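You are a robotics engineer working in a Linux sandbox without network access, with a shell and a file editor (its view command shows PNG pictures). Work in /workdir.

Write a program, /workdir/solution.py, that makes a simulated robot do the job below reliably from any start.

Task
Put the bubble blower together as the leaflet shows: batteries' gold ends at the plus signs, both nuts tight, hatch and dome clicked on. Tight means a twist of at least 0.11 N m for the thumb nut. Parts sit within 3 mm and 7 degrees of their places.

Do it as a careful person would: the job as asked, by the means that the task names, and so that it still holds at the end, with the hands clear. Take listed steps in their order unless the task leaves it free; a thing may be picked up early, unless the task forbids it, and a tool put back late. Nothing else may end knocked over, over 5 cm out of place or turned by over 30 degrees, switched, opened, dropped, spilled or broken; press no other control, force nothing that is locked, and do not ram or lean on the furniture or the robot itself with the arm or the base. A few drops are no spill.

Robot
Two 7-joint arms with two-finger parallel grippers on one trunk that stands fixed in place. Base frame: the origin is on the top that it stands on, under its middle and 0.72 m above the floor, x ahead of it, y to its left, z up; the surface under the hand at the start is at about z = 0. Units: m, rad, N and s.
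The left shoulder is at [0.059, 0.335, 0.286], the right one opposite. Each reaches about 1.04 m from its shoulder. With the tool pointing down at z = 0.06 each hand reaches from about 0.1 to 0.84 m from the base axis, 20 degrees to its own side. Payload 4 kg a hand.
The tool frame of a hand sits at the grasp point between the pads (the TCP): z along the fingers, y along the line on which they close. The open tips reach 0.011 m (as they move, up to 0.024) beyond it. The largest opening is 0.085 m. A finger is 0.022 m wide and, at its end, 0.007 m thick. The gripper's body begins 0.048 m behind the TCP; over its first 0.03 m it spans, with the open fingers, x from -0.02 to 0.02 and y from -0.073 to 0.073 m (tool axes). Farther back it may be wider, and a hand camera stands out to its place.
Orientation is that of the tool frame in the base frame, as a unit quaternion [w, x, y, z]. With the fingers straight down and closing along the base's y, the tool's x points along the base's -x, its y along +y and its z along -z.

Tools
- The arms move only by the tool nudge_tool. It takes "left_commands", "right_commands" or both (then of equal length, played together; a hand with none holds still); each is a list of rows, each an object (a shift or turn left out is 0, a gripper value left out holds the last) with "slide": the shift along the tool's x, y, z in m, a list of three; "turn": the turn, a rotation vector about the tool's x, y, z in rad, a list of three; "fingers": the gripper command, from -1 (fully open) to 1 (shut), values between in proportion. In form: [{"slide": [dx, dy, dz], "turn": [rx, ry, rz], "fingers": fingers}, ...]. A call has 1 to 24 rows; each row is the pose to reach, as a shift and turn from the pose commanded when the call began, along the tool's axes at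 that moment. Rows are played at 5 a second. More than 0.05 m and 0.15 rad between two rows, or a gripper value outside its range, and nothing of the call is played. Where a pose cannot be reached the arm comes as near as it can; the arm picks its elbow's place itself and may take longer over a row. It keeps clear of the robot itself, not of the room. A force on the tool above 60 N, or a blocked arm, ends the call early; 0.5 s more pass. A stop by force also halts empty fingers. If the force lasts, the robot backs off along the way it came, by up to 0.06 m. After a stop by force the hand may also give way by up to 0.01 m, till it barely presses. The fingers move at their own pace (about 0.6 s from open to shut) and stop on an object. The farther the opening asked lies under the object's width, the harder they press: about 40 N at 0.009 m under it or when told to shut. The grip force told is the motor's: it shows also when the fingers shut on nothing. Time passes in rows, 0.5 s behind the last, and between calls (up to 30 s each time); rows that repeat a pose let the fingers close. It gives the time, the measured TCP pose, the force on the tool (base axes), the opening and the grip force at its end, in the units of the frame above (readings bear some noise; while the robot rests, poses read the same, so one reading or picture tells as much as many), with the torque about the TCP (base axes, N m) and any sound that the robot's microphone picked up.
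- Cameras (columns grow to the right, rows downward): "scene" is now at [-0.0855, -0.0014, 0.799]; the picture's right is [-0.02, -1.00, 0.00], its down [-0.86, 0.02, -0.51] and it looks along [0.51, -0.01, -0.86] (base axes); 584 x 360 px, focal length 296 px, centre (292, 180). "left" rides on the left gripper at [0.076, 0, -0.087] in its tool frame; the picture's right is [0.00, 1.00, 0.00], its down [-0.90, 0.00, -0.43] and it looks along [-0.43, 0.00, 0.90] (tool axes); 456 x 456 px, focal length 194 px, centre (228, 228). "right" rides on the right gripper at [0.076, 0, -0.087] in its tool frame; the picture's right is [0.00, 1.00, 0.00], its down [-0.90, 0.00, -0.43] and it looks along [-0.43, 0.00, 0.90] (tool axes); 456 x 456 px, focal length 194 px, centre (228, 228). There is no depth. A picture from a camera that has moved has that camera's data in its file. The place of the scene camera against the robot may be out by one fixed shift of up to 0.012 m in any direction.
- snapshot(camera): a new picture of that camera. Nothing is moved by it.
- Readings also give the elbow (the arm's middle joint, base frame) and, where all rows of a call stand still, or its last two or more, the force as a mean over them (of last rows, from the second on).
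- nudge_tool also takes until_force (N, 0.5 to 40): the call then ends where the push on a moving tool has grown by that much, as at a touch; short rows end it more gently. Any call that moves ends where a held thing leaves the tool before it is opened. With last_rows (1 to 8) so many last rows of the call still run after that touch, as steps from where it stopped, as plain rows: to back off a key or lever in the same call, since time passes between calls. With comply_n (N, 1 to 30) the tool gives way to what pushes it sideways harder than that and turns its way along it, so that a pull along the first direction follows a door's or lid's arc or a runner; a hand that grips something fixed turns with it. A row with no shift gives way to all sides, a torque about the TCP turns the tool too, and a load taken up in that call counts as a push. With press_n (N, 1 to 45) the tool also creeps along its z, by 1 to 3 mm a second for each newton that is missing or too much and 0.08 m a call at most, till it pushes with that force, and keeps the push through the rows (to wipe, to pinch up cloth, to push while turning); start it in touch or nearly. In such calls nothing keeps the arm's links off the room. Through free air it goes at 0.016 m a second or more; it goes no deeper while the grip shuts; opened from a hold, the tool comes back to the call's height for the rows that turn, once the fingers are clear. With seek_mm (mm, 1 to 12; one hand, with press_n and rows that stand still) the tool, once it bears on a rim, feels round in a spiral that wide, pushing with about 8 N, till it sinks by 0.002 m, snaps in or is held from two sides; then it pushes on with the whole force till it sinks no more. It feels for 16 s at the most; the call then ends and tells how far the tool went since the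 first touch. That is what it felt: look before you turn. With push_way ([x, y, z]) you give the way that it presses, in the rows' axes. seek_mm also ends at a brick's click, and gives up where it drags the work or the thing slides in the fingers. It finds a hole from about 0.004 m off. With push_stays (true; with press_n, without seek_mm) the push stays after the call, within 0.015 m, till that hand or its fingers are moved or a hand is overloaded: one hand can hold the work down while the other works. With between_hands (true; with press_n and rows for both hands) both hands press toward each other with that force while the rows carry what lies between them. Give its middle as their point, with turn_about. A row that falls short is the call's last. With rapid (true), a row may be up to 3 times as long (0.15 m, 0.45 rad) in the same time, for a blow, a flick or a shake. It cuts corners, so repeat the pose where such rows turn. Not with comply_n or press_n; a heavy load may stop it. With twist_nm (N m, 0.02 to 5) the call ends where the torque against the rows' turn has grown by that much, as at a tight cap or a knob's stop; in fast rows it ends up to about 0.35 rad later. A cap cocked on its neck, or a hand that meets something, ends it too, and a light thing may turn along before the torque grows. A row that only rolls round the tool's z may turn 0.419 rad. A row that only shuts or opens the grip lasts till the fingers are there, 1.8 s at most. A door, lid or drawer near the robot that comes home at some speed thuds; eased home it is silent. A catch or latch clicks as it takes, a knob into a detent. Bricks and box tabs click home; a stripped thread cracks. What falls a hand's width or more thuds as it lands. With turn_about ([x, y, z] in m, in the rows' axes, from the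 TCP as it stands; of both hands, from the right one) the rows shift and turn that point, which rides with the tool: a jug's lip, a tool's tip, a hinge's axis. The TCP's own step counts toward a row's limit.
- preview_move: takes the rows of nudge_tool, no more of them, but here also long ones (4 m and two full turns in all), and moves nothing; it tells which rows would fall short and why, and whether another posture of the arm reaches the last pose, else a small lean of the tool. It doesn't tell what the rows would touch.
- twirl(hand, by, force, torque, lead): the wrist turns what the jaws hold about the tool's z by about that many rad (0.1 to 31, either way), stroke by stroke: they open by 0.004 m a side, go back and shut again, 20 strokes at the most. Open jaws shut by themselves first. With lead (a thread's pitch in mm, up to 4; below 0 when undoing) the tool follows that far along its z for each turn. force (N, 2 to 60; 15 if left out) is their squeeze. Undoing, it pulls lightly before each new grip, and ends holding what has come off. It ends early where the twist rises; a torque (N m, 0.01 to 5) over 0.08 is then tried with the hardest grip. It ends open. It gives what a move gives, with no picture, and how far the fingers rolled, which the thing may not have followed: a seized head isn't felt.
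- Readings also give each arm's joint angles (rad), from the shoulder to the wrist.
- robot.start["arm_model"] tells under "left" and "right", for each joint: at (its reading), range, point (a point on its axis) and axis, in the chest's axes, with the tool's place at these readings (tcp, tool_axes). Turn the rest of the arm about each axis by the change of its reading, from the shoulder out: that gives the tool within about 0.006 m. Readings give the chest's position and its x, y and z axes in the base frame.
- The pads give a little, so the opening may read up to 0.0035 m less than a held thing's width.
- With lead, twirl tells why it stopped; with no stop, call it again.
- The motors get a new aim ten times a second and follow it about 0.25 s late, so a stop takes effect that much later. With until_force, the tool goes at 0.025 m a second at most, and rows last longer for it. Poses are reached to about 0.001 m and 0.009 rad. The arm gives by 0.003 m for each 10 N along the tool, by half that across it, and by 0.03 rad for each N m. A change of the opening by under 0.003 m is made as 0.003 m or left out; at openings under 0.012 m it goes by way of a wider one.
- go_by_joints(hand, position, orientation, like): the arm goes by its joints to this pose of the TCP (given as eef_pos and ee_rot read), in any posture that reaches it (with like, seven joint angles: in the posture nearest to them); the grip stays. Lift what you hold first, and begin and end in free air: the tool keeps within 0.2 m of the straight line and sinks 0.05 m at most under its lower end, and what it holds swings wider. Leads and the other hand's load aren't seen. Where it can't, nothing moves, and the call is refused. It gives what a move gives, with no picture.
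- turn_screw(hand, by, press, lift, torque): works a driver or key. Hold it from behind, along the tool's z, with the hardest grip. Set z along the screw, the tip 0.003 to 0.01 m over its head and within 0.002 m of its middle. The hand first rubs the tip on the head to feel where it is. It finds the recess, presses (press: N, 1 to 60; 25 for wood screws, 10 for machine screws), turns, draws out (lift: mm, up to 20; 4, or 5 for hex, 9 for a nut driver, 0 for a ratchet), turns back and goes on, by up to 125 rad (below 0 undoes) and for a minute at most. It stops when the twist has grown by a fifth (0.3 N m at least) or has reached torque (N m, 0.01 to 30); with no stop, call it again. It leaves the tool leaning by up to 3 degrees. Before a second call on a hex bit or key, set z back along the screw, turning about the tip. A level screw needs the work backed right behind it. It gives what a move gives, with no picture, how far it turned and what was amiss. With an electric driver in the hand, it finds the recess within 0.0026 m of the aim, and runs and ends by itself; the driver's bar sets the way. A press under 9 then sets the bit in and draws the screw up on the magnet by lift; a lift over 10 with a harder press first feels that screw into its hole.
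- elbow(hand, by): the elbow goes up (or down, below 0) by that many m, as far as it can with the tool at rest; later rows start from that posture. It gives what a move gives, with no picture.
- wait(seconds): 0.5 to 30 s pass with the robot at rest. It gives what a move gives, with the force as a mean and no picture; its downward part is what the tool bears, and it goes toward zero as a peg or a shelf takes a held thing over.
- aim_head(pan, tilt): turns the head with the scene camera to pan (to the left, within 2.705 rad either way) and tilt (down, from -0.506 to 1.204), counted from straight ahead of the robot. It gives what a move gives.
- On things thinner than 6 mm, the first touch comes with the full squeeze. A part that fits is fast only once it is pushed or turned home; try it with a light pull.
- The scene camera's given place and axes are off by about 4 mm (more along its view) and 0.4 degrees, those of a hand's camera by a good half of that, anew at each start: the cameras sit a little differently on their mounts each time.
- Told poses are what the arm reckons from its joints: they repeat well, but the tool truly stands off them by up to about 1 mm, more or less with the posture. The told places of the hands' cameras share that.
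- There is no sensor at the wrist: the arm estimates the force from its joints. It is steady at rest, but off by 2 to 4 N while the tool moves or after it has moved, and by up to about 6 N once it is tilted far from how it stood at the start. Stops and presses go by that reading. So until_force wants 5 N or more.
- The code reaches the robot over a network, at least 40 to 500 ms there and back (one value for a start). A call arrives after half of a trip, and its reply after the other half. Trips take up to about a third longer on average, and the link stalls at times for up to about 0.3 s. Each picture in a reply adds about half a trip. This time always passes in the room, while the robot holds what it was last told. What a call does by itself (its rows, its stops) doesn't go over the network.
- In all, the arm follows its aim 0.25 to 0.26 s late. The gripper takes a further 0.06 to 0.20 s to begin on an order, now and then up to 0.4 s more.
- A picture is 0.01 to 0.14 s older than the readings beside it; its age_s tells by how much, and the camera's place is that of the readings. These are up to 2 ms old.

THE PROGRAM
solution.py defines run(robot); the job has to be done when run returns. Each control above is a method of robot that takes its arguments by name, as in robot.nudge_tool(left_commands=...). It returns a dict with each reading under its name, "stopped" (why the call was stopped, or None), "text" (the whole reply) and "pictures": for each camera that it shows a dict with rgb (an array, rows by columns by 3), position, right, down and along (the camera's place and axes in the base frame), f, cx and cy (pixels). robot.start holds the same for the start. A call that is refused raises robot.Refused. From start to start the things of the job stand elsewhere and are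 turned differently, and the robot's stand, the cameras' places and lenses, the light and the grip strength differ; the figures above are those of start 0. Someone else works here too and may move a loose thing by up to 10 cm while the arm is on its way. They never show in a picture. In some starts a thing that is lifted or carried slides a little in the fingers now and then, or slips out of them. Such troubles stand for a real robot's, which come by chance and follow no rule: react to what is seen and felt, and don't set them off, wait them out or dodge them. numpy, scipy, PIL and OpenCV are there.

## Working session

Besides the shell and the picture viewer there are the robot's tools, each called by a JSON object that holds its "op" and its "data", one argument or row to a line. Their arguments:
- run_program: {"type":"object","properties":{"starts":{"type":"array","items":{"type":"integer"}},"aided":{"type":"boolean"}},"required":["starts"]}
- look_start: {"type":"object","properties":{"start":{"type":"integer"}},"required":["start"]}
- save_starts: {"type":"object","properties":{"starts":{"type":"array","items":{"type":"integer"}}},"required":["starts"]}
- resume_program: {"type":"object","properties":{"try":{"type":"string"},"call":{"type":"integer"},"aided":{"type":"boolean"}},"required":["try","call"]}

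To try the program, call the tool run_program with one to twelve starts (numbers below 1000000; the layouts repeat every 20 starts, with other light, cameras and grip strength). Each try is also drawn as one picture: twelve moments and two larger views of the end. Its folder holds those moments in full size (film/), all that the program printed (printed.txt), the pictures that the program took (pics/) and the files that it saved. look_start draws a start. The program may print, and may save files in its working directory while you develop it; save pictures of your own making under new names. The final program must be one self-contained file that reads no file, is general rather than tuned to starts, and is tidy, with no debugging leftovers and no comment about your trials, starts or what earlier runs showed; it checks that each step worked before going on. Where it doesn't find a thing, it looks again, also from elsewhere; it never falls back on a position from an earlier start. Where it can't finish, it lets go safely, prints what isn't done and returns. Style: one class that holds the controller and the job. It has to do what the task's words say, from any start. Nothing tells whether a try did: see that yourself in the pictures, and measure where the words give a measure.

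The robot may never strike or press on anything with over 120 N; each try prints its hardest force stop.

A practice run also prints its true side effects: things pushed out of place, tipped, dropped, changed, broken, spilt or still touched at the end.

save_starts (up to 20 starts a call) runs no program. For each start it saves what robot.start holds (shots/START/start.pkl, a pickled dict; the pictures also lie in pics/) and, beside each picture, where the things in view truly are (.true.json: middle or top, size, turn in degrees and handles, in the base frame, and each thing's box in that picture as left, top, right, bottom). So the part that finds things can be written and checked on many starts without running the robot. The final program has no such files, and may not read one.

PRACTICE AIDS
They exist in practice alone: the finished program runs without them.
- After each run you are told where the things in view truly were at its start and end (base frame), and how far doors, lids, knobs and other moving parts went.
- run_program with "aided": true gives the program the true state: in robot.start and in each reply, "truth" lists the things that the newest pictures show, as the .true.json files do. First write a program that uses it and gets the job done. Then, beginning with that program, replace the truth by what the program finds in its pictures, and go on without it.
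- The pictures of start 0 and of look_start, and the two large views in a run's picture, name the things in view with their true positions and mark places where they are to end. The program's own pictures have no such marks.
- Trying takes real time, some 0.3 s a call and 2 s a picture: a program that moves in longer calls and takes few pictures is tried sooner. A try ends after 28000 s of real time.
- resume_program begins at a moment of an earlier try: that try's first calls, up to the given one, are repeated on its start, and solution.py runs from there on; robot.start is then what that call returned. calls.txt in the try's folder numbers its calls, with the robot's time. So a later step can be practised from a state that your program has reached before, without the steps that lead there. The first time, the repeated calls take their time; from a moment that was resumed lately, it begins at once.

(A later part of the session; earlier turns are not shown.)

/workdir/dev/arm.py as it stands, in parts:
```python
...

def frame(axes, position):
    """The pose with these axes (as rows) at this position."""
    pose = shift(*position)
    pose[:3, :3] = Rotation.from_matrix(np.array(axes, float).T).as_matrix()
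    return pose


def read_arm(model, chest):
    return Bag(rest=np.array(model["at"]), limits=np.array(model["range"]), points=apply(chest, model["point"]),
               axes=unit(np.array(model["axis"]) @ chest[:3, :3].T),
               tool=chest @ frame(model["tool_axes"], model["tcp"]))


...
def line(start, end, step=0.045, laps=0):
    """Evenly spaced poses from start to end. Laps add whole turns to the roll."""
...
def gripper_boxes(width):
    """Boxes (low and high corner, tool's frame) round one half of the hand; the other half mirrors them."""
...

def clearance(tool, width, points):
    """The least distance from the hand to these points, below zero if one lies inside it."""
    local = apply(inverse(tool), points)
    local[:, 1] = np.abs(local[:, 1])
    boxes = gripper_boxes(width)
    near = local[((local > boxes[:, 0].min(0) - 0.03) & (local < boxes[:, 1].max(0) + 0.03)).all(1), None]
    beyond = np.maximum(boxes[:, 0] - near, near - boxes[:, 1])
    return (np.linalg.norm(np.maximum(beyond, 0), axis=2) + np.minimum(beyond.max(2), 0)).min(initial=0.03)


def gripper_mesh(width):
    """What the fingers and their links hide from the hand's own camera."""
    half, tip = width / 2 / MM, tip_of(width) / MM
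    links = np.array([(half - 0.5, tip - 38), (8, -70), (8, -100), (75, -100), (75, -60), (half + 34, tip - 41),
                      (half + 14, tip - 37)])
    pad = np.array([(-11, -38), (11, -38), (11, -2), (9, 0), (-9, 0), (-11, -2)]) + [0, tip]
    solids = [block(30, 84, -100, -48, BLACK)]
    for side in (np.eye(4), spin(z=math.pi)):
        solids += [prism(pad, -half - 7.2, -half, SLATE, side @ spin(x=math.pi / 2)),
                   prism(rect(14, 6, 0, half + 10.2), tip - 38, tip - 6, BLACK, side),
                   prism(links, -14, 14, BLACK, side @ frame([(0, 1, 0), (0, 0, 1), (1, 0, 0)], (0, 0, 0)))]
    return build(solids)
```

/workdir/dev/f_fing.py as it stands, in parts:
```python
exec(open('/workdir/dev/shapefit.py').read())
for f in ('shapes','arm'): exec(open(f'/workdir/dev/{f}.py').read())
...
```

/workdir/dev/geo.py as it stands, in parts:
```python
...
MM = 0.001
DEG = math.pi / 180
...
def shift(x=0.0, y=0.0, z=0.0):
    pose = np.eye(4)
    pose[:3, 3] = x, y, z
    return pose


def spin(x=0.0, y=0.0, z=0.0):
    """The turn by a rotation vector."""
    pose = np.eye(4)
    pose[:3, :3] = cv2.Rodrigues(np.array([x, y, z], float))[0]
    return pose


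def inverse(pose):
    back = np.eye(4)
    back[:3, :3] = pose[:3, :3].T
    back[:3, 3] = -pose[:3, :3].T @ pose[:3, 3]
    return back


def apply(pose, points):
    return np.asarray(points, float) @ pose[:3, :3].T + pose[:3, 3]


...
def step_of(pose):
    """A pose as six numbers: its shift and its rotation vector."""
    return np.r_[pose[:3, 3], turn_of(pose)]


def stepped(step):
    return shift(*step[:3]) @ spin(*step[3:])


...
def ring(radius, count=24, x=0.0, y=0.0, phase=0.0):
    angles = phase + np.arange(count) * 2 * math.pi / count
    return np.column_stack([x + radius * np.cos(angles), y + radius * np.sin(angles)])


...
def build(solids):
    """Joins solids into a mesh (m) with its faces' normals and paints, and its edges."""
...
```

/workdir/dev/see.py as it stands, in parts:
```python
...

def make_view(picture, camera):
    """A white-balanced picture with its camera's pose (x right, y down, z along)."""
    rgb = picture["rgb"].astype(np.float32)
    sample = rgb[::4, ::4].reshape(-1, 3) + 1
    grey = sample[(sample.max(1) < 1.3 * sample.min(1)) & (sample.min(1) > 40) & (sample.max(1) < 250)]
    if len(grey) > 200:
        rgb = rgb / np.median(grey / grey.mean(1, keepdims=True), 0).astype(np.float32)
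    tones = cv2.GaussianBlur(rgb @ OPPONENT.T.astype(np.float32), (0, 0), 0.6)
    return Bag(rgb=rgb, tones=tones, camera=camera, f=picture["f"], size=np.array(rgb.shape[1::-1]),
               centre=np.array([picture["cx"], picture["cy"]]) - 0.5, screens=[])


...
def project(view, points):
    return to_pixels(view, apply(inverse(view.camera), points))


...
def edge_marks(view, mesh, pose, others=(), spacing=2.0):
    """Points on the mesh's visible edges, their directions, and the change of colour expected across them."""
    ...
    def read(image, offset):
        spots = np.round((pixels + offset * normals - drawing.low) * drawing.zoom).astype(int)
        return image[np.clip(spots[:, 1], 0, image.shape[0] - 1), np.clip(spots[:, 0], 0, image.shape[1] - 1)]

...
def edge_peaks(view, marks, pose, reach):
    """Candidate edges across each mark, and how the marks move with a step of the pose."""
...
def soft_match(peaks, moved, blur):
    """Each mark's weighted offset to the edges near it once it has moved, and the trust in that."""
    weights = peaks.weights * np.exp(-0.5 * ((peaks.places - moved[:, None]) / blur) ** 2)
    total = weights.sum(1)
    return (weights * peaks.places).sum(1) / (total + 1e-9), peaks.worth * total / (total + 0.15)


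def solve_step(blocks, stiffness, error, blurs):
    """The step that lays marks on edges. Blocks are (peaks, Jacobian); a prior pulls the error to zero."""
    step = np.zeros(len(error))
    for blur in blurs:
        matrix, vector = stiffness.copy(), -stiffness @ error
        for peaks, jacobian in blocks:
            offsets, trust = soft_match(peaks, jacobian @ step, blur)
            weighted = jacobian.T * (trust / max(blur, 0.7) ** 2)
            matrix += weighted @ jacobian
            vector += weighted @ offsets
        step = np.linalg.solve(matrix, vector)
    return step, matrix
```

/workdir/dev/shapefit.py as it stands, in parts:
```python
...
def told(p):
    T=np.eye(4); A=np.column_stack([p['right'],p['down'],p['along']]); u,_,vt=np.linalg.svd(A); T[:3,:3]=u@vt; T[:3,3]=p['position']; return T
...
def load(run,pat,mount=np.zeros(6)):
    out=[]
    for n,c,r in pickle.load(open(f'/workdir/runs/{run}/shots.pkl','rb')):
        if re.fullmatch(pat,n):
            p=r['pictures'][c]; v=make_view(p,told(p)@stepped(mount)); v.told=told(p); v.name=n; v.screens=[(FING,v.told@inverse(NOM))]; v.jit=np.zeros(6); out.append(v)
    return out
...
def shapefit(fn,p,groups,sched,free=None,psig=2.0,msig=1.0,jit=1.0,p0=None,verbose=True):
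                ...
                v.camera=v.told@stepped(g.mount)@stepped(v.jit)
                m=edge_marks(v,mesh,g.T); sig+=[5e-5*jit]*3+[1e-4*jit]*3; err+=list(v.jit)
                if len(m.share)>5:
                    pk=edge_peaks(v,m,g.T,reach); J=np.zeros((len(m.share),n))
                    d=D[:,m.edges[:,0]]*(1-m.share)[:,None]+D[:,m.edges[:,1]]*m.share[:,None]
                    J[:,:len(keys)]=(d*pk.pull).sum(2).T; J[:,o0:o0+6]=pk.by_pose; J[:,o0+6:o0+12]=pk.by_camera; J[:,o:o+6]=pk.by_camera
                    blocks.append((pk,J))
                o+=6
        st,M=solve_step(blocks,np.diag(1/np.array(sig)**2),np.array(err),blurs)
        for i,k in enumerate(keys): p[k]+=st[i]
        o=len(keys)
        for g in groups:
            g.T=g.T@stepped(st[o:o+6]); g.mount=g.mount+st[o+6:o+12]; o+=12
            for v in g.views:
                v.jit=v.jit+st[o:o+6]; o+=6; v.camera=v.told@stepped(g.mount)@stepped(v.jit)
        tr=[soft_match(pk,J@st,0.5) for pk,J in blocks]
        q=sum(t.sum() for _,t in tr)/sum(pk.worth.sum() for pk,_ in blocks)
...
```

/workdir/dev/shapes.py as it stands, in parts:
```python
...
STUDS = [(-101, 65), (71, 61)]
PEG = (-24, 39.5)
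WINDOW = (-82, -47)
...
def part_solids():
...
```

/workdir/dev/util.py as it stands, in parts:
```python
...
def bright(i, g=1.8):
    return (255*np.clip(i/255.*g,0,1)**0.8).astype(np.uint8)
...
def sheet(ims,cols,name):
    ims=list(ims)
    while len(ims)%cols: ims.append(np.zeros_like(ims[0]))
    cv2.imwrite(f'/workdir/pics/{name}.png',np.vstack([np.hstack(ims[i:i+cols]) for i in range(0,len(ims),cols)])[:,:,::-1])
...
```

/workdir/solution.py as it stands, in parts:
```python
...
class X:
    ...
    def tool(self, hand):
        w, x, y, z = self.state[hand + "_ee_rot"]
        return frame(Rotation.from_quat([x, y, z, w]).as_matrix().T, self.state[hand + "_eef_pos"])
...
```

```bash
cd /workdir
cd dev; cat >> shapes.py <<'E'


def grip(width, yaws, heights, x=0.0, y=0.0):
    """The pads close across the y axis turned by each yaw (degrees), their tips at one of the heights."""
    return Bag(width=width * MM, yaws=np.array(yaws) * DEG, heights=np.array(heights) * MM, x=x * MM, y=y * MM)


def catalogue():
    """Each kind's mesh and grips, how often its look and its seat repeat in a turn, and how deep it goes in."""
    along, across, around = (0, 180), (90, 270), range(0, 360, 30)
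    kinds = {
        "body": (1, 1, 0, []),
        "cover": (1, 1, 31, [grip(32.4, around, [22], *PEG)]),
        "switch": (2, 2, 9, [grip(20, along, [10.5, 13.5]), grip(12, across, [10.5, 13.5])]),
        "speaker": (0, 12, 8, [grip(24, around, [9.5, 13.5])]),
        "motor": (1, 1, 5, [grip(20, along, [7.5], 1)]),
        "nozzle": (1, 1, 12, [grip(36, along, [13.5], 5)]),
        "tank": (2, 2, 9, [grip(34, along, [13.5]), grip(32, across, [13.5])]),
        "pump": (2, 2, 9, [grip(16, along, [10.5, 13.5]), grip(20, across, [10.5, 13.5])]),
        "trigger": (1, 1, 21, [grip(13, around, [12.5, 16])]),
        "fan": (4, 16, 13, [grip(32, range(15, 360, 30), [7.5])]),
        "small gear": (8, 8, 13, [grip(12, around, [7.5])]),
        "large gear": (12, 12, 13, [grip(12, around, [7.5])]),
        "battery": (1, 1, 10, [grip(14, along, [3.5])]),
        "nut": (6, 12, 11, [grip(24.8, range(0, 360, 60), [4])]),
        "dome": (0, 12, 10, [grip(32, around, [3])]),
        "hatch": (2, 2, 5, [grip(11.6, across, [8.5])]),
    }
    shapes = {}
    for name, solids in part_solids().items():
        mesh = shapes[name] = build(solids)
        mesh.name, (mesh.looks, mesh.seats, depth, mesh.grips) = name, kinds[name]
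        mesh.depth = depth * MM
        mesh.box = np.array([mesh.corners.min(0), mesh.corners.max(0)])
        mesh.middle = mesh.box.mean(0)
        mesh.cloud = edge_cloud(mesh)
    return shapes


def seat(x, y, z, yaw=0):
    return shift(x * MM, y * MM, z * MM) @ spin(z=yaw * DEG)


LEAFLET = [
    ("switch", seat(-64, 27, 3)), ("speaker", seat(-96, 28, 3)), ("motor", seat(-64, 67, 9)),
    ("nozzle", seat(91.2, 45, 3)), ("tank", seat(52, -20, 3)), ("pump", seat(59, 22, 3)),
    ("trigger", seat(-39, 21, 4)),
    ("fan", seat(26, 46.5, 14)), ("small gear", seat(-4, 46.5, 14)), ("large gear", seat(-29, 46.5, 14)),
    ("battery", seat(-95, -47, 11, -90)), ("battery", seat(-69, -47, 11, 90)),
    ("cover", seat(0, 0, 15)),
    ("nut", seat(*STUDS[0], 35.5)), ("nut", seat(*STUDS[1], 35.5)),
    ("dome", seat(*PEG, 45.4)), ("hatch", seat(*WINDOW, 30.5))]
E
cat >> geo.py <<'E'


def edge_cloud(mesh, spacing=2 * MM):
    """Points along all edges of a mesh, at most one in each cell of that size."""
    ends = mesh.corners[mesh.edges[:, :2]]
    points = np.vstack([np.linspace(a, b, 2 + int(np.linalg.norm(b - a) / spacing)) for a, b in ends])
    return points[np.unique(np.floor(points / spacing), axis=0, return_index=True)[1]]
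E
cat >> see.py <<'E'


COARSE = ((8, (4.0, 3.0, 2.0)), (4, (1.6, 1.1, 0.8)), (2, (0.7, 0.6)))
FINE = COARSE[1:]


def spread(across, up, tilt, yaw):
    """How far a pose may be off: across and up in mm, tilt and yaw in degrees."""
    return np.array([across * MM, across * MM, up * MM, tilt * DEG, tilt * DEG, yaw * DEG])


def share_matched(blocks, step):
    """The share of the marks that lie on an edge after the step."""
    matched = sum(soft_match(peaks, jacobian @ step, 0.6)[1].sum() for peaks, jacobian in blocks)
    return matched / (sum(peaks.worth.sum() for peaks, _ in blocks) + 2)


def fit(views, mesh, guess, sigmas, others=(), rounds=FINE):
    """The pose near the guess at which the mesh's edges lie on those in the views, and the share that does."""
    pose = guess
    for reach, blurs in rounds:
        found = [(view, edge_marks(view, mesh, pose, others)) for view in views]
        found = [edge_peaks(view, marks, pose, reach) for view, marks in found if len(marks.worth) > 8]
        blocks = [(peaks, peaks.by_pose) for peaks in found]
        step = solve_step(blocks, np.diag(sigmas ** -2), step_of(inverse(guess) @ pose), blurs)
        pose = pose @ stepped(step)
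    return pose, share_matched(blocks, step)


def fit_mount(views, mesh, guess, sigmas, others):
    """Like fit, but also finds how the camera sits off its told place. Gives the pose, that offset and the share."""
    pose, mount = guess, np.zeros(6)
    stiffness = np.diag(np.r_[sigmas, spread(2.5, 2.5, 0.3, 0.3)] ** -2)
    for reach, blurs in COARSE[:1] * 2 + FINE:
        blocks = []
        for view in views:
            view.camera = view.told @ stepped(mount)
            marks = edge_marks(view, mesh, pose, others)
            if len(marks.worth) > 8:
                peaks = edge_peaks(view, marks, pose, reach)
                blocks.append((peaks, np.hstack([peaks.by_pose, peaks.by_camera])))
        step = solve_step(blocks, stiffness, np.r_[step_of(inverse(guess) @ pose), mount], blurs)
        pose, mount = pose @ stepped(step[:6]), mount + step[6:]
    for view in views:
        view.camera = view.told @ stepped(mount)
    return pose, stepped(mount), share_matched(blocks, step)


def apart(view, mesh, one, other):
    """How many pixels the mesh's corners lie apart between two poses."""
    gaps = project(view, apply(one, mesh.corners)) - project(view, apply(other, mesh.corners))
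    return math.sqrt((gaps ** 2).sum(1).mean())
E
python - <<'E'
s=open('see.py').read()
s=s.replace("(trust / max(blur, 0.7) ** 2)","(trust / max(blur, 1.5) ** 2)").replace("    return step, matrix\n","    return step\n")
s=s.replace("def make_view(picture, camera):\n    \"\"\"A white-balanced picture with its camera's pose (x right, y down, z along).\"\"\"","def make_view(picture, mount):\n    \"\"\"A white-balanced picture with its camera's told and corrected pose (x right, y down, z along).\"\"\"")
s=s.replace("    return Bag(rgb=rgb, tones=tones, camera=camera, f=picture[\"f\"], size=np.array(rgb.shape[1::-1]),","    told = frame([picture[\"right\"], picture[\"down\"], picture[\"along\"]], picture[\"position\"])\n    return Bag(rgb=rgb, tones=tones, told=told, camera=told @ mount, f=picture[\"f\"], size=np.array(rgb.shape[1::-1]),")
open('see.py','w').write(s)
a=open('arm.py').read()
i=a.index('def frame('); j=a.index('def read_arm')
fr=a[i:j]; a=a[:i]+a[j:]
g=open('geo.py').read().replace('def inverse(pose):',fr+'def inverse(pose):'); open('geo.py','w').write(g)
i=a.index('def clearance('); j=a.index('def gripper_mesh')
a=a[:i]+'''def box_distance(boxes, points):
    """The least distance from the points to the boxes (0.03 at most), below zero if one lies inside."""
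    near = points[((points > boxes[:, 0].min(0) - 0.03) & (points < boxes[:, 1].max(0) + 0.03)).all(1), None]
    beyond = np.maximum(boxes[:, 0] - near, near - boxes[:, 1])
    return (np.linalg.norm(np.maximum(beyond, 0), axis=2) + np.minimum(beyond.max(2), 0)).min(initial=0.03)


def clearance(tool, width, points):
    local = apply(inverse(tool), points)
    local[:, 1] = np.abs(local[:, 1])
    boxes = gripper_boxes(width)
    return min(box_distance(boxes[:2], local), box_distance(boxes[2:5], local), box_distance(boxes[5:], local))


def lowest(tool, width):
    """The height of the hand's lowest point."""
    boxes = gripper_boxes(width)
    up = tool[2, :3] * [1, -np.sign(tool[2, 1]), 1]
    return tool[2, 3] + (boxes * up).min(1).sum(1).min()


def tube(start, end, radius):
    """Points on a cylinder round a line."""
    length = np.linalg.norm(end - start)
    axes = np.linalg.svd((end - start)[None])[2]
    middles = np.linspace(start, end, 2 + int(length / 0.025))
    return (middles[:, None] + ring(radius, 14) @ axes[1:]).reshape(-1, 3)


'''+a[j:]
open('arm.py','w').write(a)
s=open('shapefit.py').read()
s=s.replace("make_view(p,told(p)@stepped(mount))","make_view(p,stepped(mount))").replace("st,M=solve_step","st=solve_step")
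open('shapefit.py','w').write(s)
E
cd ..; python - <<'E'
import sys; sys.path.insert(0,'dev')
from util import *
S=pickle.load(open('runs/004_start0/shots.pkl','rb'))
print([n for n,c,r in S])
sheet([bright(r['pictures'][c]['rgb']) for n,c,r in S if n.startswith(('switch','trigger'))][:6],3,'p1')
E
```

```text
['all1', 'all2', 'all3', 'all4', 'b5', 'b6', 'b7', 'b8', 'b9', 'b10', 'b11', 'b12', 'b13', 'b14', 'b15', 'b16', 'b17', 'b18', 'b19', 'b20', 'b21', 'b22', 'b23', 'b24', 'lgear25', 'tank26', 'trigger29', 'pump30', 'fan31', 'hatch32', 'nut33', 'lgear34', 'tank35', 'trigger38', 'pump39', 'fan40', 'hatch41', 'nut42', 'switch43', 'lgear44', 'tank45', 'trigger48', 'pump49', 'fan50', 'hatch51', 'nut52', 'lgear53', 'tank54', 'trigger57', 'pump58', 'fan59']
```

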